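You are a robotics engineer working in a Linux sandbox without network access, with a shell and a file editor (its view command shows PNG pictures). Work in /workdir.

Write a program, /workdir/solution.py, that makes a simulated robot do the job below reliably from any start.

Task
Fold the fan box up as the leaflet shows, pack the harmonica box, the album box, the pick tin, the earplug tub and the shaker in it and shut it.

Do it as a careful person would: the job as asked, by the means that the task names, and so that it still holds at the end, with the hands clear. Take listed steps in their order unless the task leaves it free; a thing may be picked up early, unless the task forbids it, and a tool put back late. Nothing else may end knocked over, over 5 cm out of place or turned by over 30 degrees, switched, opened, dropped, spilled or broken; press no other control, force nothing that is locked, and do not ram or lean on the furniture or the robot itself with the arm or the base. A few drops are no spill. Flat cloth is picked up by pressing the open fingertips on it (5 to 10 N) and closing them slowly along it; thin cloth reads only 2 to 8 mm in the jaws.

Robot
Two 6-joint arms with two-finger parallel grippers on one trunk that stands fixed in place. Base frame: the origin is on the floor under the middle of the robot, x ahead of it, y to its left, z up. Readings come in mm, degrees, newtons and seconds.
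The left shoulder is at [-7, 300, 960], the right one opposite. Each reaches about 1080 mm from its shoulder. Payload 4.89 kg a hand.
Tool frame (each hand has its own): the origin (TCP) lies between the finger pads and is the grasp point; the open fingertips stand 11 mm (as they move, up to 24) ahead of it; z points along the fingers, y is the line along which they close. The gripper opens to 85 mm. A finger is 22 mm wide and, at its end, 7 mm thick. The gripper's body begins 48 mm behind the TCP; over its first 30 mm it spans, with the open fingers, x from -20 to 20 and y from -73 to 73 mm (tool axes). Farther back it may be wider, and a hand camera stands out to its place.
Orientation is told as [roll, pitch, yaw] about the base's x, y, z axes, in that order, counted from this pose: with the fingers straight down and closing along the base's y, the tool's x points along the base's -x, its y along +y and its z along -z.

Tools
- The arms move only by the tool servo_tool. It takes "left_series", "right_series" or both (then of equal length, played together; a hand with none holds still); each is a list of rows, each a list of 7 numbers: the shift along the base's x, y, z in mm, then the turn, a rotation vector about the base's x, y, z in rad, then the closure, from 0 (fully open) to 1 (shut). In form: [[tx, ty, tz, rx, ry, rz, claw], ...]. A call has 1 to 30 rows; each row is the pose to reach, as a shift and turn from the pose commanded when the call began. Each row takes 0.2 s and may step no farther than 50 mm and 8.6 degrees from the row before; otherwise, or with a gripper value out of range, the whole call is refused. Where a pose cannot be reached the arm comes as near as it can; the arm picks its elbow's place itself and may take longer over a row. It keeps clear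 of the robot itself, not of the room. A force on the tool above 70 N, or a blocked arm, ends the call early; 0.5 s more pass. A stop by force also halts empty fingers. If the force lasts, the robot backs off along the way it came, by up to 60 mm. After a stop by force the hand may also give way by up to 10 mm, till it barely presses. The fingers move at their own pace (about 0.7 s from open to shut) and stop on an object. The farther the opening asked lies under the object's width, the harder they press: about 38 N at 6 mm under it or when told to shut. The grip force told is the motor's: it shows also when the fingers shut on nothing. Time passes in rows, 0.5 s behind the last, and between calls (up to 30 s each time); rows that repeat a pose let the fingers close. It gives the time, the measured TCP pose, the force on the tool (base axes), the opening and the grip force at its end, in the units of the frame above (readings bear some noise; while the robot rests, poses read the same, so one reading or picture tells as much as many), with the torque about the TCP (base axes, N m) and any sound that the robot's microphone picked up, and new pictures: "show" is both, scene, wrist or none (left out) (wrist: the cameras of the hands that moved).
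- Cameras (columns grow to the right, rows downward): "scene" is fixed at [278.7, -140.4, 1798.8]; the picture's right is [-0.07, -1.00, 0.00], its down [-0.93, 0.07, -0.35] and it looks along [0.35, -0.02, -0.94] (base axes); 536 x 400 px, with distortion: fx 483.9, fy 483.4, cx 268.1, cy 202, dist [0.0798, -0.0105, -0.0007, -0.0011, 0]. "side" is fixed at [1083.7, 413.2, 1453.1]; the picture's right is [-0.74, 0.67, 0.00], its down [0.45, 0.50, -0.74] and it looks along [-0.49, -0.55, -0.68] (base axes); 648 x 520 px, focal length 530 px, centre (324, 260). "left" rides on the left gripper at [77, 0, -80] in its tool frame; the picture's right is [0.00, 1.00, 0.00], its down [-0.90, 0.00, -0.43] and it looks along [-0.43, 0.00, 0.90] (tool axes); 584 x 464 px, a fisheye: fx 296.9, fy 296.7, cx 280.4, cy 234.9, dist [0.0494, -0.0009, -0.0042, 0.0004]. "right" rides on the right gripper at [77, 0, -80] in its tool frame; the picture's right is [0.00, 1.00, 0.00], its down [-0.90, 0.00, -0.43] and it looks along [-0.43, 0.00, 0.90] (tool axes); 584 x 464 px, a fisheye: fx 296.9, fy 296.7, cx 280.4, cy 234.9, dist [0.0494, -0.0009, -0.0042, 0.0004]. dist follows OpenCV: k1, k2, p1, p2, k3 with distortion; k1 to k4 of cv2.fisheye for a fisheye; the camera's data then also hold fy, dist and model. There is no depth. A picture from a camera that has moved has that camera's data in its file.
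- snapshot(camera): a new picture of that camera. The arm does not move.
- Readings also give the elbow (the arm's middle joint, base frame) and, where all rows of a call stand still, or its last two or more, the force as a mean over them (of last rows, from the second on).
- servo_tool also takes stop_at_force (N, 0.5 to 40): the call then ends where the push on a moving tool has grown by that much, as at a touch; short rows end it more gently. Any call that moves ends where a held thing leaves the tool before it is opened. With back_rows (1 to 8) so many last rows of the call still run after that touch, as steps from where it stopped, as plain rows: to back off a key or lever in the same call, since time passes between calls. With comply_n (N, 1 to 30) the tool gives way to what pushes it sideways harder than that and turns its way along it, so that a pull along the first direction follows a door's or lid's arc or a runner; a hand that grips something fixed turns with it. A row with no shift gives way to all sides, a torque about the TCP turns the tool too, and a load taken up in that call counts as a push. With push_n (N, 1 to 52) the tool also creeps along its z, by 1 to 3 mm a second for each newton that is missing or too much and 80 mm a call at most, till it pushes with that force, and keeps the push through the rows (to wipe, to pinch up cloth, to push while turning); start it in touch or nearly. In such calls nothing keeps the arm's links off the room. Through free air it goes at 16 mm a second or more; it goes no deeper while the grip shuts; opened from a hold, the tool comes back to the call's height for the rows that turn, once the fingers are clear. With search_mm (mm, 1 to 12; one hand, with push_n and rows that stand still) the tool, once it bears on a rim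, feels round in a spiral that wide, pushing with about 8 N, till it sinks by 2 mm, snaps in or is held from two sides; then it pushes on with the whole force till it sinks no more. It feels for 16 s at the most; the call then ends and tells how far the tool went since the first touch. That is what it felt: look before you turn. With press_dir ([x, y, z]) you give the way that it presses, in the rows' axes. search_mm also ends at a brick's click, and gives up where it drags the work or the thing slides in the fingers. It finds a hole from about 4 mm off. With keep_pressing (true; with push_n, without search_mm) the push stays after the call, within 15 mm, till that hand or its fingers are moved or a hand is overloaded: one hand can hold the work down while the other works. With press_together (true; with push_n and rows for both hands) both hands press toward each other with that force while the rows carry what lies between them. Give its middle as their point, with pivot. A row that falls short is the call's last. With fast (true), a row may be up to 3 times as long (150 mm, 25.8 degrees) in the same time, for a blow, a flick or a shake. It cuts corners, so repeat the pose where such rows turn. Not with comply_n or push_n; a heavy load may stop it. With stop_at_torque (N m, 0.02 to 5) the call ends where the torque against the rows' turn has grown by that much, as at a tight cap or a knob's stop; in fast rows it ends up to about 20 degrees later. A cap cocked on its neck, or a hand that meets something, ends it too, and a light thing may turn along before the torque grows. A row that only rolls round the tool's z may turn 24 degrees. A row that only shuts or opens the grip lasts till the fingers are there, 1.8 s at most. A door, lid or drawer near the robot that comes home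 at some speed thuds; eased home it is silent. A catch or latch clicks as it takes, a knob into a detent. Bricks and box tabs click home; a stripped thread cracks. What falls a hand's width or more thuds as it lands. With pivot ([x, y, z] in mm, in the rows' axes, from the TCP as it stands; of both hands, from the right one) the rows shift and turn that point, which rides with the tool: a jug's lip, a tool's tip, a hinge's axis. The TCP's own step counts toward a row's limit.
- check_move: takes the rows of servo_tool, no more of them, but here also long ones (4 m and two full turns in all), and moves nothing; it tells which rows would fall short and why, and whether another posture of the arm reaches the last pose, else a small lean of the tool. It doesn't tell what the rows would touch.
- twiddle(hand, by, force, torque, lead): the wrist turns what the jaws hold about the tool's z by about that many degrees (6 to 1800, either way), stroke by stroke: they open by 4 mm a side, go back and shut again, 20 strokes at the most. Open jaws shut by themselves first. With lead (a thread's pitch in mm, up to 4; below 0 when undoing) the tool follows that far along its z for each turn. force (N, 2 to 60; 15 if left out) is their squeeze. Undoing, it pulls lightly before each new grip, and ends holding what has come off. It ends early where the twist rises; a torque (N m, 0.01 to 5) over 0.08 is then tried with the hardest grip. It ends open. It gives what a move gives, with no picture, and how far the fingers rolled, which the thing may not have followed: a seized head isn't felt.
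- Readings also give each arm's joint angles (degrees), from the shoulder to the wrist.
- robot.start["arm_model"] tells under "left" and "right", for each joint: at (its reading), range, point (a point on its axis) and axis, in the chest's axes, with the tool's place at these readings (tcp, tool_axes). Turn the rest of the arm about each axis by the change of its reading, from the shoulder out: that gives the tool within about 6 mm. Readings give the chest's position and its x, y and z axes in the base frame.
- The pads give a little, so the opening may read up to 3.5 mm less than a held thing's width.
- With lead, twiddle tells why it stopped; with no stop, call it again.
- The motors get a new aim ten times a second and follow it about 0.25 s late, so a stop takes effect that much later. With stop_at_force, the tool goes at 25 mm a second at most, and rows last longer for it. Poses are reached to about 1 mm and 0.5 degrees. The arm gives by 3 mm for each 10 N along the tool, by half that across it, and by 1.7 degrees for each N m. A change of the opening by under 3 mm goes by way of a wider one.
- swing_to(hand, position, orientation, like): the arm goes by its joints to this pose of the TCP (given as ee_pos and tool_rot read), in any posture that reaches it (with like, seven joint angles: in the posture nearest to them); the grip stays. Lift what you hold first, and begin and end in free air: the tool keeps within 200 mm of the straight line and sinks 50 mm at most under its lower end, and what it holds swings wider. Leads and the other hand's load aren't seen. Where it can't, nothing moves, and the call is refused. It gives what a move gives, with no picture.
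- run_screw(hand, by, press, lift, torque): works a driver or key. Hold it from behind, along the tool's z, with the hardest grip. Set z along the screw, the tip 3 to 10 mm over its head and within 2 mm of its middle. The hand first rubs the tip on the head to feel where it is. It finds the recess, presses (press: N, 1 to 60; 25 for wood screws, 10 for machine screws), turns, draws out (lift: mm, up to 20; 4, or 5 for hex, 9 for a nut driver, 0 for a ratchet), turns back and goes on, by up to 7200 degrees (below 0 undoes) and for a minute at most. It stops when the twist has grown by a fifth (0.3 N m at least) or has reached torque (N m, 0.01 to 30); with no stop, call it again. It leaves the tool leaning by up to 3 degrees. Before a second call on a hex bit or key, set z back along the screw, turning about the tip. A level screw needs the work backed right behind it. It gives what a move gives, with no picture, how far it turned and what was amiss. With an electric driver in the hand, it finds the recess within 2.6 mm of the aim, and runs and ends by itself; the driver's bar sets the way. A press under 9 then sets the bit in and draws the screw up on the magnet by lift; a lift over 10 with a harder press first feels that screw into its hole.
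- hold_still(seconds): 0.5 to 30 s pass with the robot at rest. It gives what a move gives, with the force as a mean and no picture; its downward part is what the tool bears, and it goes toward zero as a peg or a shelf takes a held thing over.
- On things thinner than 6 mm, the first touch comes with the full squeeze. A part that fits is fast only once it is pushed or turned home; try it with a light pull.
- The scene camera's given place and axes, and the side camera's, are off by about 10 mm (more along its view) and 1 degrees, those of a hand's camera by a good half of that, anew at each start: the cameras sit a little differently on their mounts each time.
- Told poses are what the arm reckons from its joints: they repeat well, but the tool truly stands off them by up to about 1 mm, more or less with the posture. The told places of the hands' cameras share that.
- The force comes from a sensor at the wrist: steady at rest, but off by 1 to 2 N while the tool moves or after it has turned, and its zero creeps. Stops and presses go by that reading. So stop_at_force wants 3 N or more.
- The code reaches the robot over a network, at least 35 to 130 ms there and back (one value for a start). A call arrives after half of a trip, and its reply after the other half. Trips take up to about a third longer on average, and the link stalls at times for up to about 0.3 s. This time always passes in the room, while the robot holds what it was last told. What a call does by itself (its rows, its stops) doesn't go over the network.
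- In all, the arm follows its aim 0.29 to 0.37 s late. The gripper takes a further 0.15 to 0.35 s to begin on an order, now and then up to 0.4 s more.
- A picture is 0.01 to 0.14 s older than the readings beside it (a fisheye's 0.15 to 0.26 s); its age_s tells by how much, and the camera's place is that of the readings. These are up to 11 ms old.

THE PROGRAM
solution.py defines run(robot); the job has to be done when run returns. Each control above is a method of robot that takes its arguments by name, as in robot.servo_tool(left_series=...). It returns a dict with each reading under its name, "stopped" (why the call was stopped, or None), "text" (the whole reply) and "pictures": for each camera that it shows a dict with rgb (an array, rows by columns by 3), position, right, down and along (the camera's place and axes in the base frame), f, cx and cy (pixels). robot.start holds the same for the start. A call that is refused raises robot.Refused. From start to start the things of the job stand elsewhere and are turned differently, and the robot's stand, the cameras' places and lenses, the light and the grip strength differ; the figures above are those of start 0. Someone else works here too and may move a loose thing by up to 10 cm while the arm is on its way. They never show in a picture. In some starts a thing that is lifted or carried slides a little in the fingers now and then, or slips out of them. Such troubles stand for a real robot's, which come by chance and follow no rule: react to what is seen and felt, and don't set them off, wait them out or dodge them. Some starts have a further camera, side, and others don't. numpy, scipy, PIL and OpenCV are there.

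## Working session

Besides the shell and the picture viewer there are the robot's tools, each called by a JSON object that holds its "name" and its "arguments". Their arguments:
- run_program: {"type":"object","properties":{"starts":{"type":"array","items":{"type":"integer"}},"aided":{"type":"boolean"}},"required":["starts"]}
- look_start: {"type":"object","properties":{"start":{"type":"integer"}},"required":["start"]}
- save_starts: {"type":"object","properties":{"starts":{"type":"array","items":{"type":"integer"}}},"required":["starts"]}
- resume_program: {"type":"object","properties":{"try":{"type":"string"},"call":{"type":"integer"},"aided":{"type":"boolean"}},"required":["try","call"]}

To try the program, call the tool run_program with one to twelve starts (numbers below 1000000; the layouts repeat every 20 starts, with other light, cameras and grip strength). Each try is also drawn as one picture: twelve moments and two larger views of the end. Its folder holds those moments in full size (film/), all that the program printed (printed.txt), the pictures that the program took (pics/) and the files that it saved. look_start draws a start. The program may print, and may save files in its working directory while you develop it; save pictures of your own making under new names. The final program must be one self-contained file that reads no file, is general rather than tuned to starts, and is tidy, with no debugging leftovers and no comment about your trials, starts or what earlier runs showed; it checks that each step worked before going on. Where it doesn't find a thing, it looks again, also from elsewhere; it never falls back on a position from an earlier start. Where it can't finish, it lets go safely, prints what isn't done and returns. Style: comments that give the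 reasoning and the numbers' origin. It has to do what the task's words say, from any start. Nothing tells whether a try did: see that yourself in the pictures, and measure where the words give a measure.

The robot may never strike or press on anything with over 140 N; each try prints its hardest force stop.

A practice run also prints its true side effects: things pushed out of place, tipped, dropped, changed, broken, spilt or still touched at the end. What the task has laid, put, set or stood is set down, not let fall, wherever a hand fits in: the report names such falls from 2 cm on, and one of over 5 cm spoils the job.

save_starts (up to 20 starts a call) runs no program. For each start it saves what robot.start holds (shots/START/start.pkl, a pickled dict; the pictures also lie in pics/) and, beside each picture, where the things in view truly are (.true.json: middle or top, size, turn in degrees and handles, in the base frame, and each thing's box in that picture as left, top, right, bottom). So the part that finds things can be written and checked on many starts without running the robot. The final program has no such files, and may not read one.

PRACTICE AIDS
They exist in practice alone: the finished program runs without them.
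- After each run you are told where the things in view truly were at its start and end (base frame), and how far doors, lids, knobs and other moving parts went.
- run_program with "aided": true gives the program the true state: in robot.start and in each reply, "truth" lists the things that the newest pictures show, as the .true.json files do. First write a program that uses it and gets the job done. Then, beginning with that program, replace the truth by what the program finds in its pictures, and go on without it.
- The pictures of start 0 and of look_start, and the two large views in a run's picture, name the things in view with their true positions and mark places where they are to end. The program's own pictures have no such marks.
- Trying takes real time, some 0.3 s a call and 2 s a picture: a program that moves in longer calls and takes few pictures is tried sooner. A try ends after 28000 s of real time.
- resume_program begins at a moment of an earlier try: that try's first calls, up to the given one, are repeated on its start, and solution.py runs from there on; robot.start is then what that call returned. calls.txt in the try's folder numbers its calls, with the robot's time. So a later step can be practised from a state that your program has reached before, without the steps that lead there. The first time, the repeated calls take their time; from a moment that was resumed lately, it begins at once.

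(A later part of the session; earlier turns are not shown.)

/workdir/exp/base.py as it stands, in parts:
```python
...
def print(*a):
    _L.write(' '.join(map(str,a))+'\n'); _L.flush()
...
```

View /tmp/extra.png

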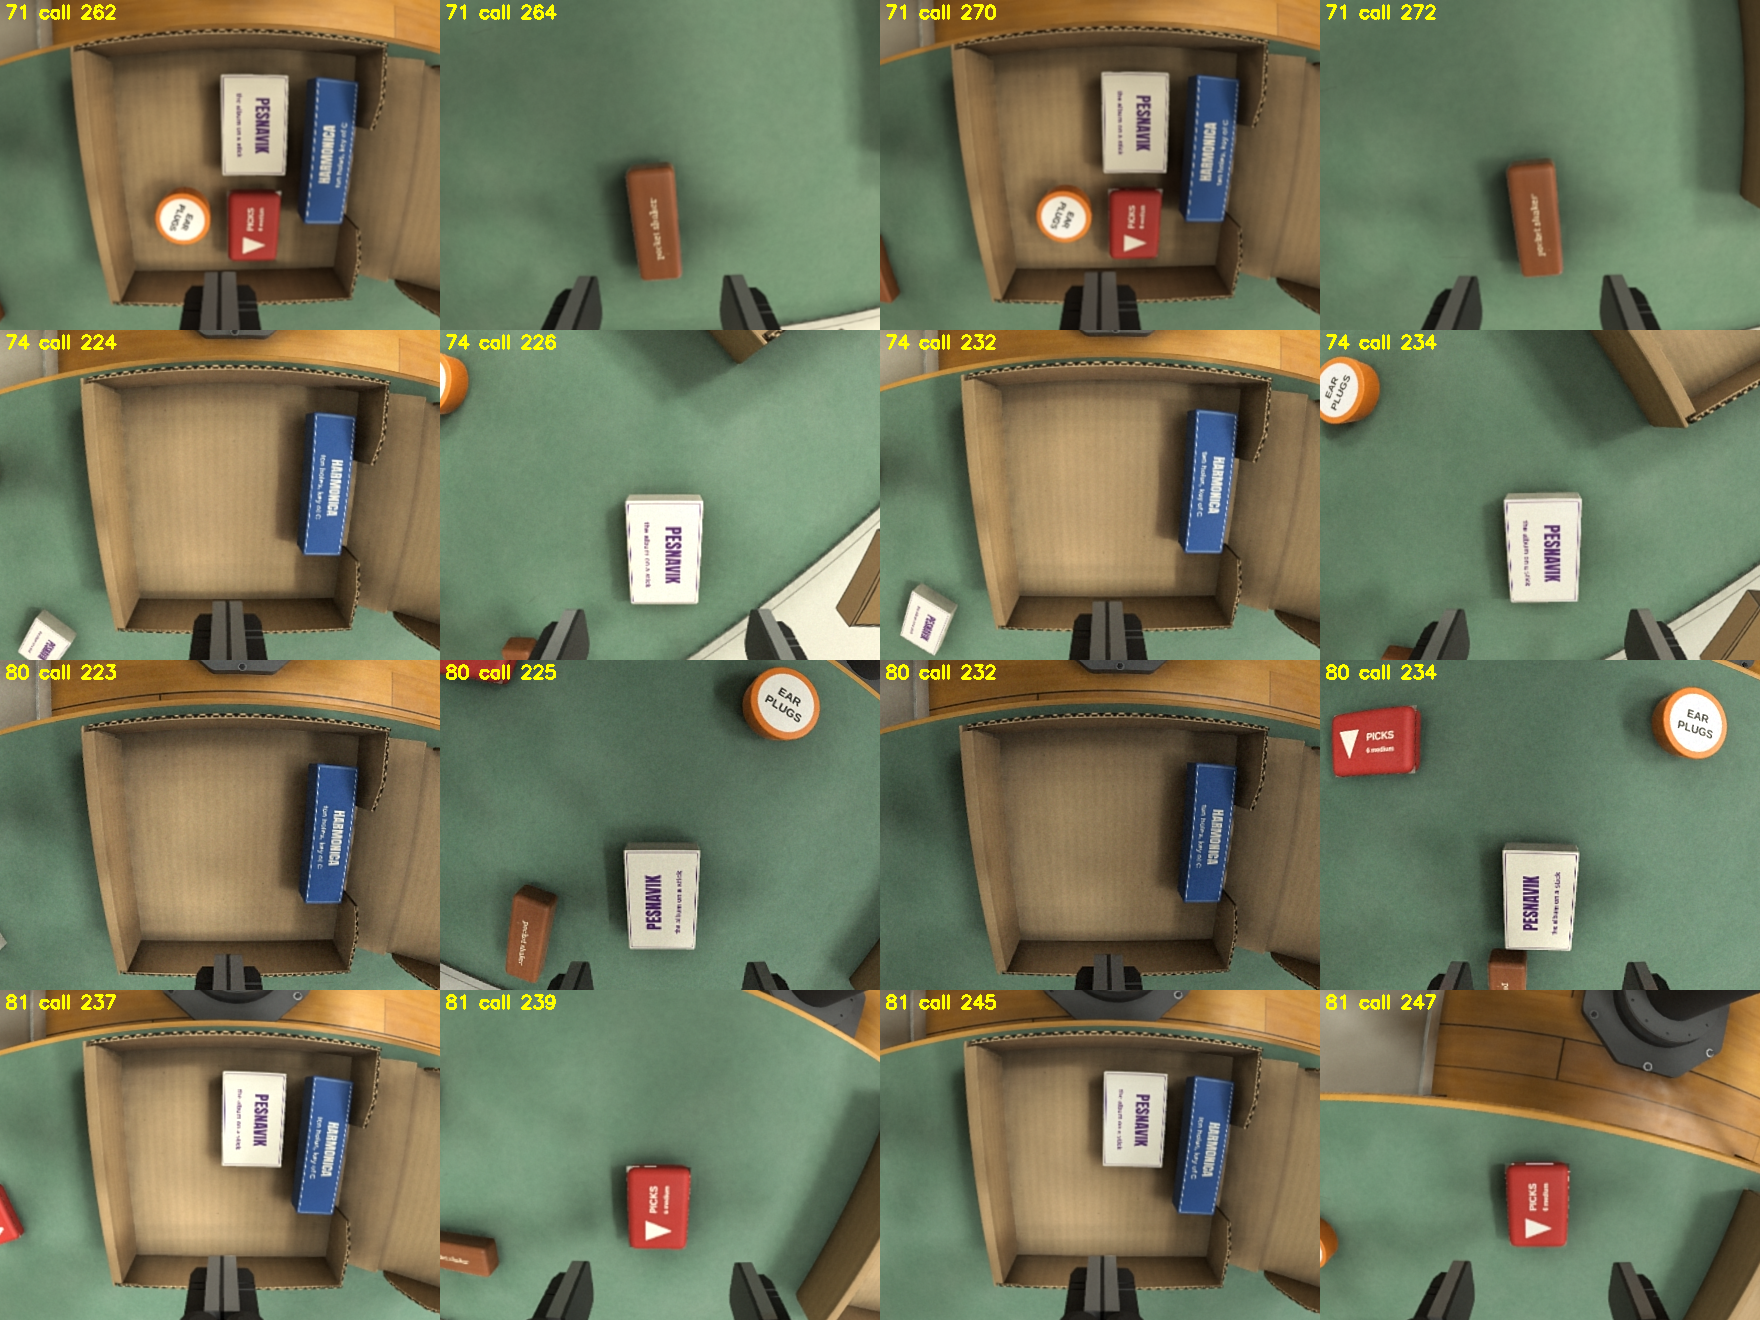

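View /tmp/extra81.png

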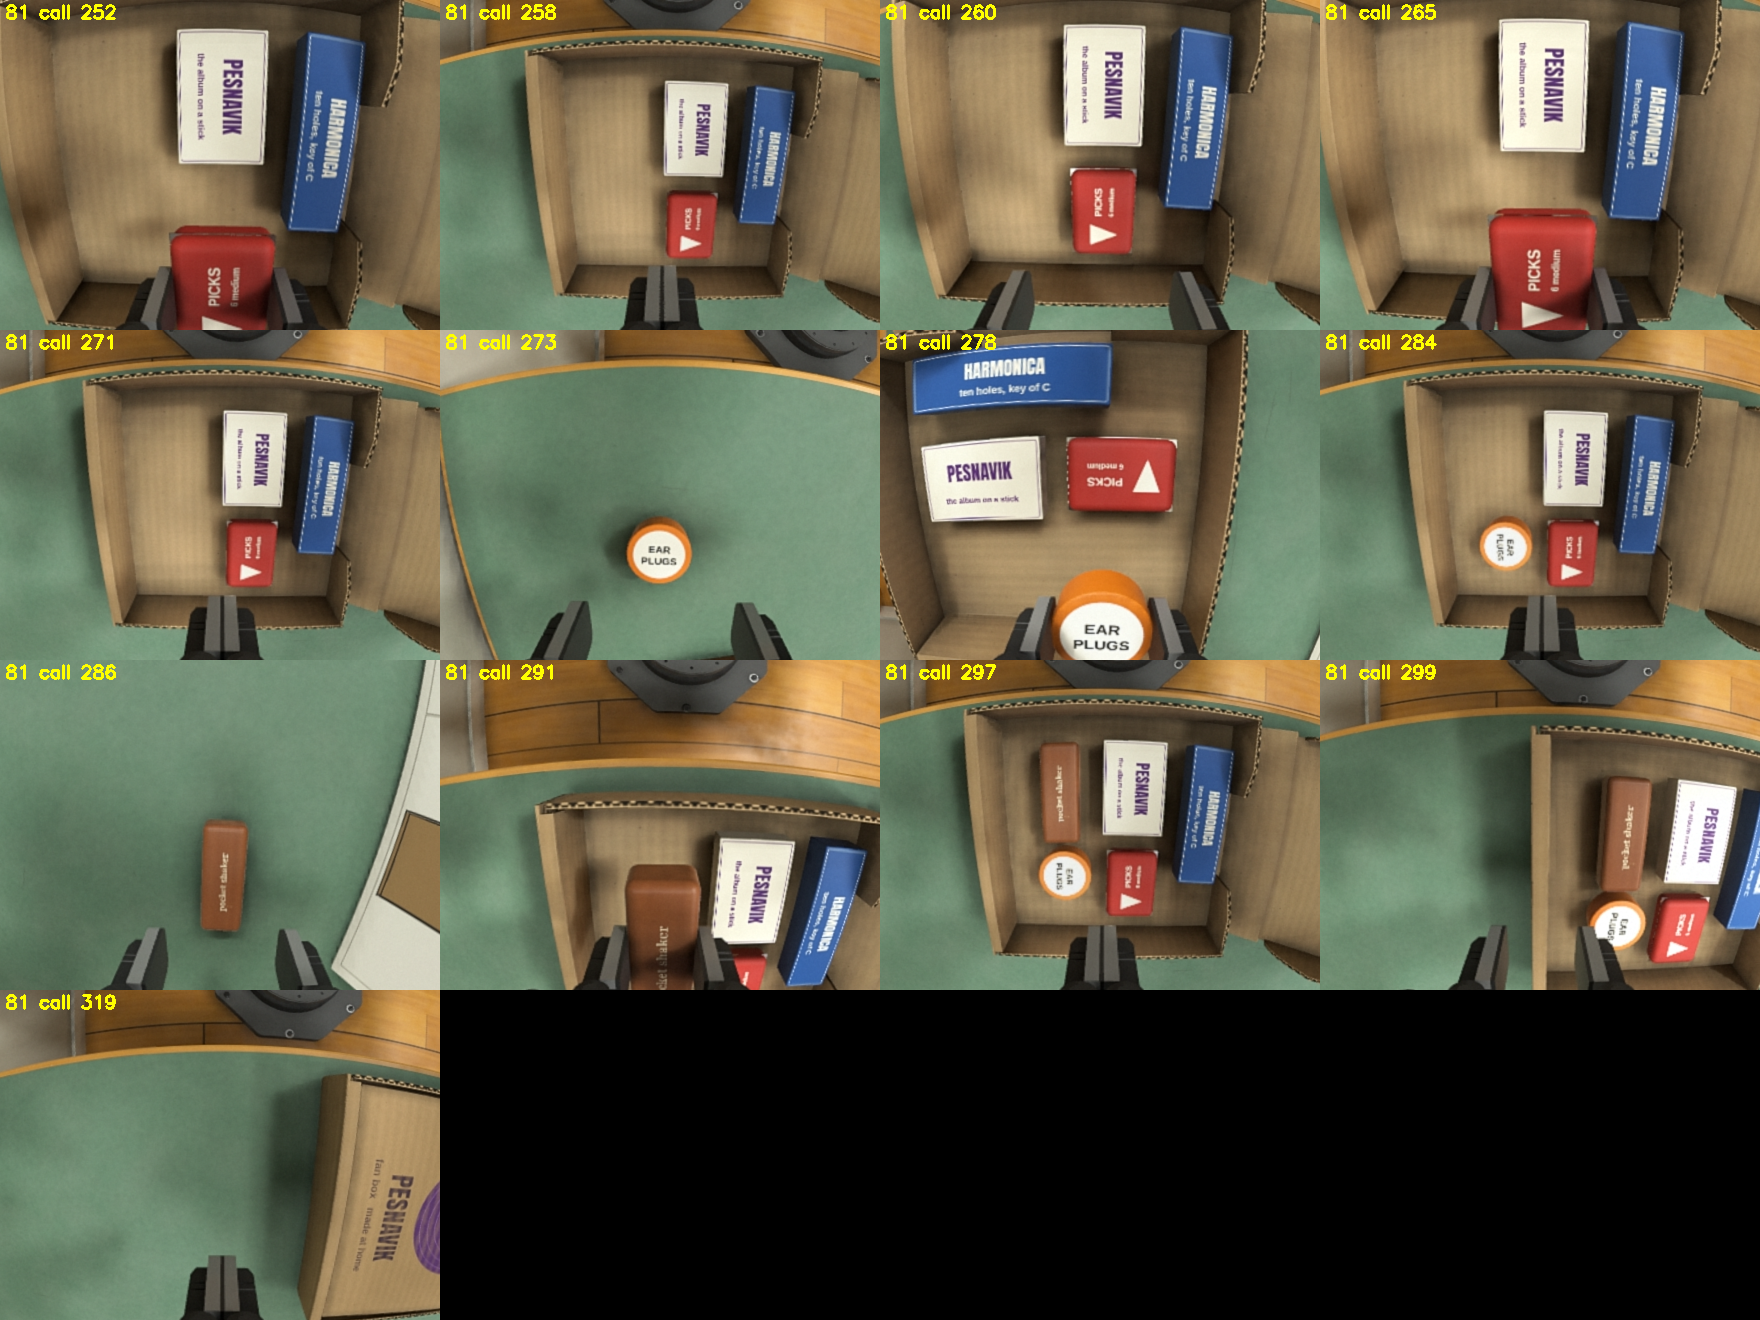

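```bash
cd /workdir && for s in 80 70; do sed -n 15,29p runs/053_start$s/calls.txt | awk '{printf "%s:%.1f%s ", $1, $2-p, substr($4,1,2); p=$2}'; echo; done; sed -n 247,272p runs/053_start81/calls.txt | awk '{printf "%s:%.1f%s ", $1, $2-p, substr($4,1,2); p=$2}'; echo; sed -n 208,228p runs/053_start79/calls.txt | awk '{printf "%s:%.1f%s ", $1, $2-p, substr($4,1,2); p=$2}'; echo
cat > solution.py <<'E'
def run(robot):
    print(robot.start["stopped"])
    print({k: v for k, v in robot.start.items() if k.endswith(("ee_pos", "contact_force", "finger_gap"))})
E
```

```text
15:19.7se 16:2.1se 17:1.1se 18:2.4se 19:0.0sn 20:2.8se 21:1.7se 22:2.5se 23:1.6se 24:1.7se 25:2.5se 26:2.3se 27:2.3se 28:0.1sn 29:2.7se 
15:20.4se 16:2.2se 17:1.1se 18:2.3se 19:0.1sn 20:2.6se 21:1.7se 22:2.5se 23:2.0se 24:2.5se 25:2.2se 26:2.4se 27:0.1sn 28:2.7se 29:4.3se 
247:529.3sn 248:1.4se 249:3.3se 250:1.7se 251:4.2se 252:0.1sn 253:1.5se 254:3.4se 255:2.1se 256:1.5se 257:1.6se 258:0.1sn 259:3.1se 260:0.1sn 261:1.8se 262:3.1se 263:1.7se 264:1.8se 265:0.1sn 266:1.5se 267:4.4se 268:1.6se 269:1.7se 270:1.7se 271:0.0sn 272:5.1se 
208:462.6sn 209:4.8se 210:1.6se 211:0.0sn 212:5.8se 213:0.0sn 214:1.7se 215:3.4se 216:1.7se 217:6.8se 218:0.9se 219:0.0sn 220:1.7se 221:4.1se 222:1.8se 223:1.7se 224:2.0se 225:0.0sn 226:3.7se 227:0.1sn 228:1.5se 
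```

{"name": "resume_program", "arguments": {"try": "053_start71", "call": 268}}

```text
start 71: the program ran to its end; ended at 593 s after 0 calls; force stops 0; side effects: none; picture: runs/054_start71/film.png
truly, at the start (base frame, mm): fan box middle [668.0, 19.0, 741.0], turned -8.0 degrees; harmonica box middle [602.0, -483.0, 751.0], turned 93.0 degrees; fan box inside top [668.0, 21.0, 743.0], turned -8.0 degrees; album box middle [708.0, -403.0, 749.0], turned -12.0 degrees; pick tin middle [654.0, -278.0, 749.0], turned 100.0 degrees; earplug tub middle [622.0, -375.0, 750.0], turned 64.0 degrees; shaker middle [745.0, -316.0, 751.0], turned 178.0 degrees; fan box left side middle [553.0, 35.0, 741.0], turned to 0.0 degrees (shut 90.0, open 0.0); fan box back wall middle [684.0, 138.0, 741.0], turned to -0.0 degrees (shut 90.0, open 0.0); fan box left back ear middle [570.0, 154.0, 741.0], turned to 0.0 degrees (shut 90.0, open 0.0); fan box right side middle [782.0, 3.0, 741.0], turned to 0.0 degrees (shut 90.0, open 0.0); fan box front wall middle [651.0, -101.0, 741.0], turned to -0.0 degrees (shut 90.0, open 0.0); fan box right back ear middle [799.0, 122.0, 741.0], turned to 0.0 degrees (shut 90.0, open 0.0); fan box left front ear middle [537.0, -87.0, 741.0], turned to -0.0 degrees (shut 90.0, open 0.0); fan box wall top middle [648.0, -128.0, 741.0], turned to -0.0 degrees (shut 90.0, open 0.0); fan box inner wall middle [644.0, -155.0, 741.0], turned to 0.0 degrees (shut 90.0, open 0.0)
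truly, at the end (base frame, mm): fan box middle [626.0, -32.0, 741.0], turned 0.0 degrees; harmonica box middle [611.0, 37.0, 754.0], turned 179.0 degrees; fan box inside top [626.0, -30.0, 743.0], turned 0.0 degrees; album box middle [591.0, -18.0, 752.0], turned 0.0 degrees; pick tin middle [670.0, -17.0, 752.0], turned 179.0 degrees; earplug tub middle [659.0, -71.0, 753.0], turned -26.0 degrees; shaker middle [713.0, -281.0, 751.0], turned 178.0 degrees; fan box wall top middle [625.0, -125.0, 790.0], turned to 87.0 degrees (shut 90.0, open 0.0); fan box front wall middle [625.0, -129.0, 766.0], turned to 89.4 degrees (shut 90.0, open 0.0); fan box inner wall middle [625.0, -122.0, 766.0], turned to 92.1 degrees (shut 90.0, open 0.0); fan box right front ear middle [688.0, -126.0, 766.0], turned to 89.6 degrees (shut 90.0, open 0.0); fan box left front ear middle [562.0, -125.0, 766.0], turned to 89.6 degrees (shut 90.0, open 0.0); fan box lid flap middle [628.0, 255.0, 894.0], turned to 51.0 degrees (shut 90.0, open 0.0); fan box right side middle [718.0, -33.0, 766.0], turned to 89.2 degrees (shut 90.0, open 0.0); fan box left side middle [534.0, -31.0, 766.0], turned to 89.2 degrees (shut 90.0, open 0.0); fan box left lid wing middle [542.0, 171.0, 839.0], turned to 93.4 degrees (shut 90.0, open 0.0)
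truly, parts that move: fan box left side turns from 90 (shut) to 0 (open) degrees: 0 at the start, 0 to 158.3 on the way, 89.2 at the end; fan box back wall turns from 90 (shut) to 0 (open) degrees: -0 at the start, -0.4 to 87.5 on the way, 35.8 at the end; fan box left back ear turns from 90 (shut) to 0 (open) degrees: 0 at the start, -70.5 to 162.2 on the way, 91.1 at the end; fan box right side turns from 90 (shut) to 0 (open) degrees: 0 at the start, 0 to 155.3 on the way, 89.2 at the end; fan box front wall turns from 90 (shut) to 0 (open) degrees: -0 at the start, -0.1 to 91.3 on the way, 89.4 at the end; fan box right back ear turns from 90 (shut) to 0 (open) degrees: 0 at the start, -60.4 to 163.5 on the way, 91.3 at the end; fan box left front ear turns from 90 (shut) to 0 (open) degrees: -0 at the start, -70.5 to 164.6 on the way, 89.6 at the end; fan box wall top turns from 90 (shut) to 0 (open) degrees: -0 at the start, -0 to 90.6 on the way, 87 at the end
stopped in row 11 (right hand): the held thing left the tool; the commanded pose is now the measured one
{'left_ee_pos': [560.0, 370.7, 1015.2], 'left_contact_force': [-0.6, -2.5, -0.7], 'left_finger_gap': 0.0, 'right_ee_pos': [645.0, -206.6, 805.3], 'right_contact_force': [-0.2, 0.7, 0.7], 'right_finger_gap': 14.4}
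```

{"name": "resume_program", "arguments": {"try": "053_start81", "call": 254}}

```text
start 81: the program ran to its end; ended at 545 s after 0 calls; force stops 0; side effects: fan picks is still touched; picture: runs/055_start81/film.png
truly, at the start (base frame, mm): fan box middle [506.0, 14.0, 741.0], turned -12.0 degrees; harmonica box middle [446.0, -345.0, 751.0], turned -22.0 degrees; fan box inside top [506.0, 16.0, 743.0], turned -12.0 degrees; album box middle [430.0, -249.0, 749.0], turned -33.0 degrees; pick tin middle [523.0, -267.0, 749.0], turned -164.0 degrees; earplug tub middle [488.0, -469.0, 750.0], turned 88.0 degrees; shaker middle [608.0, -421.0, 751.0], turned 100.0 degrees; fan box right side middle [619.0, -10.0, 741.0], turned to 0.0 degrees (shut 90.0, open 0.0); fan box right back ear middle [644.0, 108.0, 741.0], turned to 0.0 degrees (shut 90.0, open 0.0); fan box back wall middle [531.0, 132.0, 741.0], turned to -0.0 degrees (shut 90.0, open 0.0); fan box right front ear middle [594.0, -129.0, 741.0], turned to -0.0 degrees (shut 90.0, open 0.0); fan box right lid wing middle [659.0, 227.0, 741.0], turned to 0.0 degrees (shut 90.0, open 0.0); fan box front wall middle [481.0, -104.0, 741.0], turned to -0.0 degrees (shut 90.0, open 0.0); fan box lid middle [555.0, 245.0, 741.0], turned to 0.0 degrees (shut 90.0, open 0.0); fan box wall top middle [476.0, -131.0, 741.0], turned to -0.0 degrees (shut 90.0, open 0.0); fan box left side middle [393.0, 38.0, 741.0], turned to 0.0 degrees (shut 90.0, open 0.0)
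truly, at the end (base frame, mm): fan box middle [478.0, -30.0, 741.0], turned 0.0 degrees; harmonica box middle [461.0, 39.0, 754.0], turned -2.0 degrees; fan box inside top [478.0, -28.0, 743.0], turned 0.0 degrees; album box middle [442.0, -16.0, 752.0], turned 0.0 degrees; pick tin middle [522.0, -15.0, 752.0], turned 180.0 degrees; earplug tub middle [488.0, -469.0, 750.0], turned 88.0 degrees; shaker middle [608.0, -421.0, 751.0], turned 100.0 degrees; fan box right side middle [569.0, -30.0, 766.0], turned to 89.3 degrees (shut 90.0, open 0.0); fan box right back ear middle [543.0, 62.0, 766.0], turned to 92.0 degrees (shut 90.0, open 0.0); fan box right front ear middle [540.0, -123.0, 766.0], turned to 89.6 degrees (shut 90.0, open 0.0); fan box back wall middle [478.0, 86.0, 756.0], turned to 36.5 degrees (shut 90.0, open 0.0); fan box inner wall middle [477.0, -119.0, 766.0], turned to 91.0 degrees (shut 90.0, open 0.0); fan box wall top middle [477.0, -123.0, 790.0], turned to 88.1 degrees (shut 90.0, open 0.0); fan box front wall middle [477.0, -127.0, 766.0], turned to 89.4 degrees (shut 90.0, open 0.0); fan box left back ear middle [413.0, 63.0, 766.0], turned to 91.0 degrees (shut 90.0, open 0.0); fan box left side middle [386.0, -29.0, 766.0], turned to 89.3 degrees (shut 90.0, open 0.0)
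truly, parts that move: fan box right side turns from 90 (shut) to 0 (open) degrees: 0 at the start, 0 to 154.9 on the way, 89.3 at the end; fan box right back ear turns from 90 (shut) to 0 (open) degrees: 0 at the start, -59.2 to 164 on the way, 92 at the end; fan box back wall turns from 90 (shut) to 0 (open) degrees: -0 at the start, -0.2 to 89.4 on the way, 36.5 at the end; fan box right front ear turns from 90 (shut) to 0 (open) degrees: -0 at the start, -59.3 to 163 on the way, 89.6 at the end; fan box right lid wing turns from 90 (shut) to 0 (open) degrees: 0 at the start, 0 to 156.9 on the way, 92 at the end; fan box front wall turns from 90 (shut) to 0 (open) degrees: -0 at the start, -0.1 to 91 on the way, 89.4 at the end; fan box lid turns from 90 (shut) to 0 (open) degrees: 0 at the start, -0.6 to 2.7 on the way, -0.6 at the end; fan box wall top turns from 90 (shut) to 0 (open) degrees: -0 at the start, -0 to 91.8 on the way, 88.1 at the end
stopped in row 14 (right hand): the force on the tool changed by as much as was asked; the commanded pose now lies on the row's line, as far along as the tool got
{'left_ee_pos': [409.5, 370.6, 1014.4], 'left_contact_force': [-3.1, 1.3, 0.2], 'left_finger_gap': 0.0, 'right_ee_pos': [521.1, -15.0, 785.2], 'right_contact_force': [-0.4, 0.3, 0.7], 'right_finger_gap': 10.4}
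```

```bash
cd /workdir && echo >> src/7_pack.py && ./build && diff solution.py exp/main_053.py; awk 'length>120' solution.py | wc -l; grep -n -B3 "^# -----" solution.py | grep -v "^--$" | awk 'NR%4==2||NR%4==3' | grep -v -- "-$"
```

```text
1404d1403
< 
0
```

{"name": "run_program", "arguments": {"starts": [82,83,84,85,86,87,88,89,90,91,92,93], "aided": false}}

```text
start 82: the program ran to its end; ended at 694 s after 300 calls; force stops 0; side effects: none; picture: runs/056_start82/film.png
truly, at the start (base frame, mm): fan box middle [559.0, -60.0, 741.0], turned -8.0 degrees; harmonica box middle [467.0, -313.0, 751.0], turned 81.0 degrees; fan box inside top [559.0, -58.0, 743.0], turned -8.0 degrees; album box middle [645.0, -320.0, 749.0], turned -24.0 degrees; pick tin middle [624.0, -416.0, 749.0], turned 73.0 degrees; earplug tub middle [544.0, -328.0, 750.0], turned 24.0 degrees; shaker middle [639.0, -542.0, 751.0], turned 71.0 degrees; fan box back wall middle [576.0, 60.0, 741.0], turned to -0.0 degrees (shut 90.0, open 0.0); fan box left side middle [444.0, -43.0, 741.0], turned to 0.0 degrees (shut 90.0, open 0.0); fan box right side middle [673.0, -76.0, 741.0], turned to 0.0 degrees (shut 90.0, open 0.0); fan box left back ear middle [462.0, 76.0, 741.0], turned to 0.0 degrees (shut 90.0, open 0.0); fan box right back ear middle [690.0, 43.0, 741.0], turned to 0.0 degrees (shut 90.0, open 0.0); fan box front wall middle [541.0, -179.0, 741.0], turned to -0.0 degrees (shut 90.0, open 0.0); fan box lid middle [593.0, 174.0, 741.0], turned to 0.0 degrees (shut 90.0, open 0.0); fan box wall top middle [538.0, -206.0, 741.0], turned to -0.0 degrees (shut 90.0, open 0.0); fan box left front ear middle [427.0, -164.0, 741.0], turned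 to -0.0 degrees (shut 90.0, open 0.0)
truly, at the end (base frame, mm): fan box middle [528.0, -31.0, 741.0], turned 0.0 degrees; harmonica box middle [513.0, 41.0, 754.0], turned 180.0 degrees; fan box inside top [528.0, -29.0, 743.0], turned 0.0 degrees; album box middle [492.0, -17.0, 752.0], turned 0.0 degrees; pick tin middle [574.0, -16.0, 752.0], turned 179.0 degrees; earplug tub middle [563.0, -68.0, 753.0], turned -66.0 degrees; shaker middle [497.0, -69.0, 754.0], turned -180.0 degrees; fan box wall top middle [527.0, -125.0, 790.0], turned to 86.2 degrees (shut 90.0, open 0.0); fan box front wall middle [527.0, -128.0, 766.0], turned to 89.4 degrees (shut 90.0, open 0.0); fan box inner wall middle [527.0, -121.0, 766.0], turned to 92.9 degrees (shut 90.0, open 0.0); fan box lid flap middle [527.0, -117.0, 763.0], turned to 86.7 degrees (shut 90.0, open 0.0); fan box left front ear middle [465.0, -124.0, 766.0], turned to 89.6 degrees (shut 90.0, open 0.0); fan box right front ear middle [590.0, -125.0, 766.0], turned to 89.6 degrees (shut 90.0, open 0.0); fan box lid middle [528.0, -25.0, 786.0], turned to 93.2 degrees (shut 90.0, open 0.0); fan box left back ear middle [463.0, 63.0, 766.0], turned to 89.5 degrees (shut 90.0, open 0.0); fan box back wall middle [528.0, 66.0, 766.0], turned to 88.8 degrees (shut 90.0, open 0.0)
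truly, parts that move: fan box back wall turns from 90 (shut) to 0 (open) degrees: -0 at the start, -0.2 to 90.6 on the way, 88.8 at the end; fan box left side turns from 90 (shut) to 0 (open) degrees: 0 at the start, 0 to 159.5 on the way, 89.5 at the end; fan box right side turns from 90 (shut) to 0 (open) degrees: 0 at the start, 0 to 157.6 on the way, 89.5 at the end; fan box left back ear turns from 90 (shut) to 0 (open) degrees: 0 at the start, -74.3 to 162.3 on the way, 89.5 at the end; fan box right back ear turns from 90 (shut) to 0 (open) degrees: 0 at the start, -68 to 162.7 on the way, 89.5 at the end; fan box front wall turns from 90 (shut) to 0 (open) degrees: -0 at the start, -0.1 to 90.6 on the way, 89.4 at the end; fan box lid turns from 90 (shut) to 0 (open) degrees: 0 at the start, -0.9 to 93.2 on the way, 93.2 at the end; fan box wall top turns from 90 (shut) to 0 (open) degrees: -0 at the start, -0.4 to 93 on the way, 86.2 at the end
The fan box is folded, packed and shut.

start 83: the program ran to its end; ended at 691 s after 300 calls; force stops 0; side effects: none; picture: runs/056_start83/film.png
truly, at the start (base frame, mm): fan box middle [577.0, 20.0, 741.0], turned 1.0 degrees; harmonica box middle [567.0, -400.0, 751.0], turned 107.0 degrees; fan box inside top [577.0, 21.0, 743.0], turned 1.0 degrees; album box middle [662.0, -233.0, 749.0], turned 90.0 degrees; pick tin middle [511.0, -273.0, 749.0], turned -18.0 degrees; earplug tub middle [584.0, -268.0, 750.0], turned -86.0 degrees; shaker middle [647.0, -404.0, 751.0], turned -58.0 degrees; fan box front wall middle [579.0, -101.0, 741.0], turned to -0.0 degrees (shut 90.0, open 0.0); fan box left side middle [461.0, 17.0, 741.0], turned to 0.0 degrees (shut 90.0, open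 0.0); fan box wall top middle [580.0, -128.0, 741.0], turned to -0.0 degrees (shut 90.0, open 0.0); fan box left front ear middle [464.0, -105.0, 741.0], turned to -0.0 degrees (shut 90.0, open 0.0); fan box right side middle [692.0, 22.0, 741.0], turned to 0.0 degrees (shut 90.0, open 0.0); fan box inner wall middle [580.0, -155.0, 741.0], turned to 0.0 degrees (shut 90.0, open 0.0); fan box back wall middle [574.0, 140.0, 741.0], turned to -0.0 degrees (shut 90.0, open 0.0); fan box right front ear middle [695.0, -100.0, 741.0], turned to -0.0 degrees (shut 90.0, open 0.0); fan box left back ear middle [459.0, 137.0, 741.0], turned to 0.0 degrees (shut 90.0, open 0.0)
truly, at the end (base frame, mm): fan box middle [526.0, -31.0, 741.0], turned 0.0 degrees; harmonica box middle [509.0, 37.0, 754.0], turned 178.0 degrees; fan box inside top [526.0, -29.0, 743.0], turned 0.0 degrees; album box middle [488.0, -17.0, 752.0], turned -180.0 degrees; pick tin middle [571.0, -17.0, 752.0], turned 0.0 degrees; earplug tub middle [558.0, -71.0, 753.0], turned -176.0 degrees; shaker middle [492.0, -70.0, 754.0], turned 0.0 degrees; fan box wall top middle [525.0, -124.0, 790.0], turned to 85.5 degrees (shut 90.0, open 0.0); fan box front wall middle [525.0, -128.0, 766.0], turned to 89.4 degrees (shut 90.0, open 0.0); fan box inner wall middle [525.0, -120.0, 766.0], turned to 93.6 degrees (shut 90.0, open 0.0); fan box lid flap middle [525.0, -116.0, 764.0], turned to 87.2 degrees (shut 90.0, open 0.0); fan box right front ear middle [587.0, -125.0, 766.0], turned to 89.6 degrees (shut 90.0, open 0.0); fan box left front ear middle [462.0, -124.0, 766.0], turned to 89.6 degrees (shut 90.0, open 0.0); fan box lid middle [526.0, -25.0, 787.0], turned to 92.8 degrees (shut 90.0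, open 0.0); fan box left back ear middle [462.0, 63.0, 766.0], turned to 89.5 degrees (shut 90.0, open 0.0); fan box back wall middle [526.0, 66.0, 766.0], turned to 88.9 degrees (shut 90.0, open 0.0)
truly, parts that move: fan box front wall turns from 90 (shut) to 0 (open) degrees: -0 at the start, -0.1 to 90.6 on the way, 89.4 at the end; fan box left side turns from 90 (shut) to 0 (open) degrees: 0 at the start, 0 to 159.1 on the way, 89.3 at the end; fan box wall top turns from 90 (shut) to 0 (open) degrees: -0 at the start, -0 to 91.7 on the way, 85.5 at the end; fan box left front ear turns from 90 (shut) to 0 (open) degrees: -0 at the start, -73.1 to 163.7 on the way, 89.6 at the end; fan box right side turns from 90 (shut) to 0 (open) degrees: 0 at the start, 0 to 157.7 on the way, 89.3 at the end; fan box inner wall turns from 90 (shut) to 0 (open) degrees: 0 at the start, 0 to 127.1 on the way, 93.6 at the end; fan box back wall turns from 90 (shut) to 0 (open) degrees: -0 at the start, -0.2 to 90.6 on the way, 88.9 at the end; fan box right front ear turns from 90 (shut) to 0 (open) degrees: -0 at the start, -68.6 to 163.1 on the way, 89.6 at the end
The fan box is folded, packed and shut.

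start 84: the program ran to its end; ended at 713 s after 320 calls; force stops 0; side effects: none; picture: runs/056_start84/film.png
truly, at the start (base frame, mm): fan box middle [551.0, 7.0, 741.0], turned -2.0 degrees; harmonica box middle [550.0, -263.0, 751.0], turned -7.0 degrees; fan box inside top [551.0, 8.0, 743.0], turned -2.0 degrees; album box middle [619.0, -421.0, 749.0], turned -85.0 degrees; pick tin middle [672.0, -320.0, 749.0], turned 22.0 degrees; earplug tub middle [670.0, -224.0, 750.0], turned -150.0 degrees; shaker middle [526.0, -356.0, 751.0], turned -8.0 degrees; fan box right back ear middle [671.0, 122.0, 741.0], turned to 0.0 degrees (shut 90.0, open 0.0); fan box right side middle [666.0, 2.0, 741.0], turned to 0.0 degrees (shut 90.0, open 0.0); fan box back wall middle [555.0, 127.0, 741.0], turned to -0.0 degrees (shut 90.0, open 0.0); fan box right lid wing middle [666.0, 242.0, 741.0], turned to 0.0 degrees (shut 90.0, open 0.0); fan box lid middle [560.0, 243.0, 741.0], turned to 0.0 degrees (shut 90.0, open 0.0); fan box right front ear middle [662.0, -120.0, 741.0], turned to -0.0 degrees (shut 90.0, open 0.0); fan box left back ear middle [440.0, 131.0, 741.0], turned to 0.0 degrees (shut 90.0, open 0.0); fan box front wall middle [546.0, -114.0, 741.0], turned to -0.0 degrees (shut 90.0, open 0.0); fan box left side middle [435.0, 11.0, 741.0], turned to 0.0 degrees (shut 90.0, open 0.0)
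truly, at the end (base frame, mm): fan box middle [523.0, -31.0, 741.0], turned 0.0 degrees; harmonica box middle [506.0, 40.0, 754.0], turned -1.0 degrees; fan box inside top [523.0, -29.0, 743.0], turned 0.0 degrees; album box middle [485.0, -13.0, 752.0], turned 2.0 degrees; pick tin middle [566.0, -15.0, 752.0], turned 0.0 degrees; earplug tub middle [557.0, -71.0, 753.0], turned 119.0 degrees; shaker middle [489.0, -68.0, 754.0], turned 0.0 degrees; fan box wall top middle [523.0, -125.0, 790.0], turned to 85.5 degrees (shut 90.0, open 0.0); fan box front wall middle [523.0, -128.0, 766.0], turned to 89.4 degrees (shut 90.0, open 0.0); fan box inner wall middle [523.0, -121.0, 766.0], turned to 93.6 degrees (shut 90.0, open 0.0); fan box lid flap middle [523.0, -117.0, 764.0], turned to 87.5 degrees (shut 90.0, open 0.0); fan box right front ear middle [585.0, -125.0, 766.0], turned to 89.6 degrees (shut 90.0, open 0.0); fan box left front ear middle [460.0, -124.0, 766.0], turned to 89.6 degrees (shut 90.0, open 0.0); fan box lid middle [523.0, -25.0, 787.0], turned to 92.5 degrees (shut 90.0, open 0.0); fan box left back ear middle [458.0, 62.0, 766.0], turned to 89.5 degrees (shut 90.0, open 0.0); fan box back wall middle [523.0, 66.0, 766.0], turned to 89.2 degrees (shut 90.0, open 0.0)
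truly, parts that move: fan box right back ear turns from 90 (shut) to 0 (open) degrees: 0 at the start, -58.6 to 163.4 on the way, 89.5 at the end; fan box right side turns from 90 (shut) to 0 (open) degrees: 0 at the start, 0 to 154.7 on the way, 89.3 at the end; fan box back wall turns from 90 (shut) to 0 (open) degrees: -0 at the start, -0.2 to 90.6 on the way, 89.2 at the end; fan box right lid wing turns from 90 (shut) to 0 (open) degrees: 0 at the start, 0 to 158.4 on the way, 92.8 at the end; fan box lid turns from 90 (shut) to 0 (open) degrees: 0 at the start, -0.8 to 92.5 on the way, 92.5 at the end; fan box right front ear turns from 90 (shut) to 0 (open) degrees: -0 at the start, -58.6 to 163.9 on the way, 89.6 at the end; fan box left back ear turns from 90 (shut) to 0 (open) degrees: 0 at the start, -72 to 162.6 on the way, 89.5 at the end; fan box front wall turns from 90 (shut) to 0 (open) degrees: -0 at the start, -0.1 to 90.9 on the way, 89.4 at the end
The fan box is folded, packed and shut.

start 85: the program ran to its end; ended at 685 s after 299 calls; force stops 0; side effects: none; picture: runs/056_start85/film.png
truly, at the start (base frame, mm): fan box middle [624.0, -41.0, 741.0], turned 10.0 degrees; harmonica box middle [555.0, -366.0, 751.0], turned 11.0 degrees; fan box inside top [623.0, -39.0, 743.0], turned 10.0 degrees; album box middle [691.0, -538.0, 749.0], turned -21.0 degrees; pick tin middle [523.0, -455.0, 749.0], turned 122.0 degrees; earplug tub middle [621.0, -451.0, 750.0], turned 45.0 degrees; shaker middle [655.0, -353.0, 751.0], turned -80.0 degrees; fan box left side middle [510.0, -61.0, 741.0], turned to 0.0 degrees (shut 90.0, open 0.0); fan box left back ear middle [489.0, 57.0, 741.0], turned to 0.0 degrees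 (shut 90.0, open 0.0); fan box left front ear middle [532.0, -182.0, 741.0], turned to -0.0 degrees (shut 90.0, open 0.0); fan box back wall middle [602.0, 78.0, 741.0], turned to -0.0 degrees (shut 90.0, open 0.0); fan box front wall middle [645.0, -160.0, 741.0], turned to -0.0 degrees (shut 90.0, open 0.0); fan box wall top middle [650.0, -187.0, 741.0], turned to -0.0 degrees (shut 90.0, open 0.0); fan box left lid wing middle [477.0, 176.0, 741.0], turned to 0.0 degrees (shut 90.0, open 0.0); fan box inner wall middle [655.0, -213.0, 741.0], turned to 0.0 degrees (shut 90.0, open 0.0); fan box right side middle [738.0, -20.0, 741.0], turned to 0.0 degrees (shut 90.0, open 0.0)
truly, at the end (base frame, mm): fan box middle [581.0, -42.0, 741.0], turned 0.0 degrees; harmonica box middle [566.0, 30.0, 754.0], turned -2.0 degrees; fan box inside top [581.0, -40.0, 743.0], turned 0.0 degrees; album box middle [546.0, -24.0, 752.0], turned 0.0 degrees; pick tin middle [626.0, -27.0, 752.0], turned 179.0 degrees; earplug tub middle [615.0, -82.0, 753.0], turned -45.0 degrees; shaker middle [548.0, -80.0, 754.0], turned 0.0 degrees; fan box wall top middle [581.0, -135.0, 790.0], turned to 85.8 degrees (shut 90.0, open 0.0); fan box front wall middle [581.0, -138.0, 766.0], turned to 89.4 degrees (shut 90.0, open 0.0); fan box inner wall middle [581.0, -131.0, 766.0], turned to 93.3 degrees (shut 90.0, open 0.0); fan box lid flap middle [581.0, -127.0, 764.0], turned to 86.8 degrees (shut 90.0, open 0.0); fan box left front ear middle [518.0, -135.0, 766.0], turned to 89.6 degrees (shut 90.0, open 0.0); fan box right front ear middle [643.0, -135.0, 766.0], turned to 89.6 degrees (shut 90.0, open 0.0); fan box lid middle [581.0, -36.0, 787.0], turned to 93.1 degrees (shut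 90.0, open 0.0); fan box left back ear middle [517.0, 52.0, 766.0], turned to 89.5 degrees (shut 90.0, open 0.0); fan box back wall middle [582.0, 56.0, 766.0], turned to 88.6 degrees (shut 90.0, open 0.0)
truly, parts that move: fan box left side turns from 90 (shut) to 0 (open) degrees: 0 at the start, 0 to 158.4 on the way, 89.2 at the end; fan box left back ear turns from 90 (shut) to 0 (open) degrees: 0 at the start, -70.7 to 162.4 on the way, 89.5 at the end; fan box left front ear turns from 90 (shut) to 0 (open) degrees: -0 at the start, -70.8 to 164.1 on the way, 89.6 at the end; fan box back wall turns from 90 (shut) to 0 (open) degrees: -0 at the start, -0.2 to 90.6 on the way, 88.6 at the end; fan box front wall turns from 90 (shut) to 0 (open) degrees: -0 at the start, -0.1 to 90.7 on the way, 89.4 at the end; fan box wall top turns from 90 (shut) to 0 (open) degrees: -0 at the start, -0 to 90.4 on the way, 85.8 at the end; fan box left lid wing turns from 90 (shut) to 0 (open) degrees: 0 at the start, -0.1 to 160.8 on the way, 93.6 at the end; fan box inner wall turns from 90 (shut) to 0 (open) degrees: 0 at the start, 0 to 125.1 on the way, 93.3 at the end
The fan box is folded, packed and shut.

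start 86: the program ran to its end; ended at 677 s after 298 calls; force stops 0; side effects: none; picture: runs/056_start86/film.png
truly, at the start (base frame, mm): fan box middle [569.0, -2.0, 741.0], turned -20.0 degrees; harmonica box middle [487.0, -287.0, 751.0], turned -85.0 degrees; fan box inside top [570.0, 0.0, 743.0], turned -20.0 degrees; album box middle [632.0, -262.0, 749.0], turned 22.0 degrees; pick tin middle [650.0, -347.0, 749.0], turned 118.0 degrees; earplug tub middle [568.0, -378.0, 750.0], turned -68.0 degrees; shaker middle [486.0, -394.0, 751.0], turned -13.0 degrees; fan box front wall middle [528.0, -115.0, 741.0], turned to -0.0 degrees (shut 90.0, open 0.0); fan box left side middle [460.0, 38.0, 741.0], turned to 0.0 degrees (shut 90.0, open 0.0); fan box right side middle [678.0, -41.0, 741.0], turned to 0.0 degrees (shut 90.0, open 0.0); fan box wall top middle [518.0, -141.0, 741.0], turned to -0.0 degrees (shut 90.0, open 0.0); fan box back wall middle [610.0, 112.0, 741.0], turned to -0.0 degrees (shut 90.0, open 0.0); fan box left front ear middle [419.0, -77.0, 741.0], turned to -0.0 degrees (shut 90.0, open 0.0); fan box inner wall middle [509.0, -166.0, 741.0], turned to 0.0 degrees (shut 90.0, open 0.0); fan box right front ear middle [636.0, -156.0, 741.0], turned to -0.0 degrees (shut 90.0, open 0.0); fan box left back ear middle [502.0, 151.0, 741.0], turned to 0.0 degrees (shut 90.0, open 0.0)
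truly, at the end (base frame, mm): fan box middle [528.0, -34.0, 741.0], turned 0.0 degrees; harmonica box middle [511.0, 36.0, 754.0], turned -1.0 degrees; fan box inside top [528.0, -32.0, 743.0], turned 0.0 degrees; album box middle [491.0, -19.0, 752.0], turned 0.0 degrees; pick tin middle [574.0, -18.0, 752.0], turned 180.0 degrees; earplug tub middle [562.0, -72.0, 753.0], turned -158.0 degrees; shaker middle [495.0, -72.0, 754.0], turned 0.0 degrees; fan box wall top middle [528.0, -127.0, 790.0], turned to 85.8 degrees (shut 90.0, open 0.0); fan box front wall middle [528.0, -131.0, 766.0], turned to 89.4 degrees (shut 90.0, open 0.0); fan box inner wall middle [528.0, -123.0, 766.0], turned to 93.3 degrees (shut 90.0, open 0.0); fan box lid flap middle [528.0, -120.0, 763.0], turned to 87.8 degrees (shut 90.0, open 0.0); fan box left front ear middle [466.0, -127.0, 766.0], turned to 89.6 degrees (shut 90.0, open 0.0); fan box right front ear middle [591.0, -127.0, 766.0], turned to 89.6 degrees (shut 90.0, open 0.0); fan box lid middle [528.0, -29.0, 786.0], turned to 92.4 degrees (shut 90.0, open 0.0); fan box left back ear middle [464.0, 60.0, 766.0], turned to 89.6 degrees (shut 90.0, open 0.0); fan box back wall middle [529.0, 63.0, 766.0], turned to 89.7 degrees (shut 90.0, open 0.0)
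truly, parts that move: fan box front wall turns from 90 (shut) to 0 (open) degrees: -0 at the start, -0.1 to 90.7 on the way, 89.4 at the end; fan box left side turns from 90 (shut) to 0 (open) degrees: 0 at the start, 0 to 159.2 on the way, 89.4 at the end; fan box right side turns from 90 (shut) to 0 (open) degrees: 0 at the start, 0 to 154.9 on the way, 89.3 at the end; fan box wall top turns from 90 (shut) to 0 (open) degrees: -0 at the start, -0 to 91.8 on the way, 85.8 at the end; fan box back wall turns from 90 (shut) to 0 (open) degrees: -0 at the start, -0.2 to 90.6 on the way, 89.7 at the end; fan box left front ear turns from 90 (shut) to 0 (open) degrees: -0 at the start, -73.3 to 163.1 on the way, 89.6 at the end; fan box inner wall turns from 90 (shut) to 0 (open) degrees: 0 at the start, 0 to 123.3 on the way, 93.3 at the end; fan box right front ear turns from 90 (shut) to 0 (open) degrees: -0 at the start, -59.4 to 163.2 on the way, 89.6 at the end
The fan box is folded, packed and shut.

start 87: the program ran to its end; ended at 688 s after 297 calls; force stops 0; side effects: none; picture: runs/056_start87/film.png
truly, at the start (base frame, mm): fan box middle [634.0, -21.0, 741.0], turned 16.0 degrees; harmonica box middle [571.0, -282.0, 751.0], turned 23.0 degrees; fan box inside top [633.0, -19.0, 743.0], turned 16.0 degrees; album box middle [687.0, -465.0, 749.0], turned -104.0 degrees; pick tin middle [560.0, -379.0, 749.0], turned -113.0 degrees; earplug tub middle [682.0, -368.0, 750.0], turned -139.0 degrees; shaker middle [730.0, -258.0, 751.0], turned -90.0 degrees; fan box left side middle [522.0, -53.0, 741.0], turned to 0.0 degrees (shut 90.0, open 0.0); fan box left back ear middle [490.0, 63.0, 741.0], turned to 0.0 degrees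 (shut 90.0, open 0.0); fan box back wall middle [601.0, 95.0, 741.0], turned to -0.0 degrees (shut 90.0, open 0.0); fan box left front ear middle [556.0, -170.0, 741.0], turned to -0.0 degrees (shut 90.0, open 0.0); fan box front wall middle [667.0, -137.0, 741.0], turned to -0.0 degrees (shut 90.0, open 0.0); fan box right side middle [745.0, 11.0, 741.0], turned to 0.0 degrees (shut 90.0, open 0.0); fan box right back ear middle [712.0, 126.0, 741.0], turned to 0.0 degrees (shut 90.0, open 0.0); fan box left lid wing middle [466.0, 181.0, 741.0], turned to 0.0 degrees (shut 90.0, open 0.0); fan box lid middle [569.0, 206.0, 741.0], turned to 0.0 degrees (shut 90.0, open 0.0)
truly, at the end (base frame, mm): fan box middle [579.0, -32.0, 741.0], turned 0.0 degrees; harmonica box middle [564.0, 39.0, 754.0], turned -2.0 degrees; fan box inside top [579.0, -31.0, 743.0], turned 0.0 degrees; album box middle [546.0, -15.0, 752.0], turned 1.0 degrees; pick tin middle [626.0, -18.0, 752.0], turned 0.0 degrees; earplug tub middle [613.0, -70.0, 753.0], turned 131.0 degrees; shaker middle [548.0, -71.0, 754.0], turned 0.0 degrees; fan box wall top middle [579.0, -126.0, 790.0], turned to 84.4 degrees (shut 90.0, open 0.0); fan box front wall middle [579.0, -129.0, 766.0], turned to 89.4 degrees (shut 90.0, open 0.0); fan box inner wall middle [579.0, -122.0, 767.0], turned to 94.7 degrees (shut 90.0, open 0.0); fan box lid flap middle [579.0, -118.0, 765.0], turned to 88.3 degrees (shut 90.0, open 0.0); fan box left front ear middle [516.0, -126.0, 766.0], turned to 89.6 degrees (shut 90.0, open 0.0); fan box right front ear middle [641.0, -126.0, 766.0], turned to 89.6 degrees (shut 90.0, open 0.0); fan box lid middle [579.0, -27.0, 787.0], turned to 91.8 degrees (shut 90.0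, open 0.0); fan box left back ear middle [515.0, 61.0, 766.0], turned to 89.5 degrees (shut 90.0, open 0.0); fan box back wall middle [580.0, 64.0, 766.0], turned to 89.5 degrees (shut 90.0, open 0.0)
truly, parts that move: fan box left side turns from 90 (shut) to 0 (open) degrees: 0 at the start, 0 to 157.9 on the way, 89.2 at the end; fan box left back ear turns from 90 (shut) to 0 (open) degrees: 0 at the start, -69.1 to 163.3 on the way, 89.5 at the end; fan box back wall turns from 90 (shut) to 0 (open) degrees: -0 at the start, -0.2 to 90.6 on the way, 89.5 at the end; fan box left front ear turns from 90 (shut) to 0 (open) degrees: -0 at the start, -69.2 to 162.3 on the way, 89.6 at the end; fan box front wall turns from 90 (shut) to 0 (open) degrees: -0 at the start, -0.1 to 90.8 on the way, 89.4 at the end; fan box right side turns from 90 (shut) to 0 (open) degrees: 0 at the start, 0 to 155.3 on the way, 89.2 at the end; fan box right back ear turns from 90 (shut) to 0 (open) degrees: 0 at the start, -60.7 to 163.7 on the way, 89.6 at the end; fan box left lid wing turns from 90 (shut) to 0 (open) degrees: 0 at the start, -0.1 to 158.9 on the way, 93 at the end
The fan box is folded, packed and shut.

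start 88: the program ran to its end; ended at 675 s after 299 calls; force stops 0; side effects: none; picture: runs/056_start88/film.png
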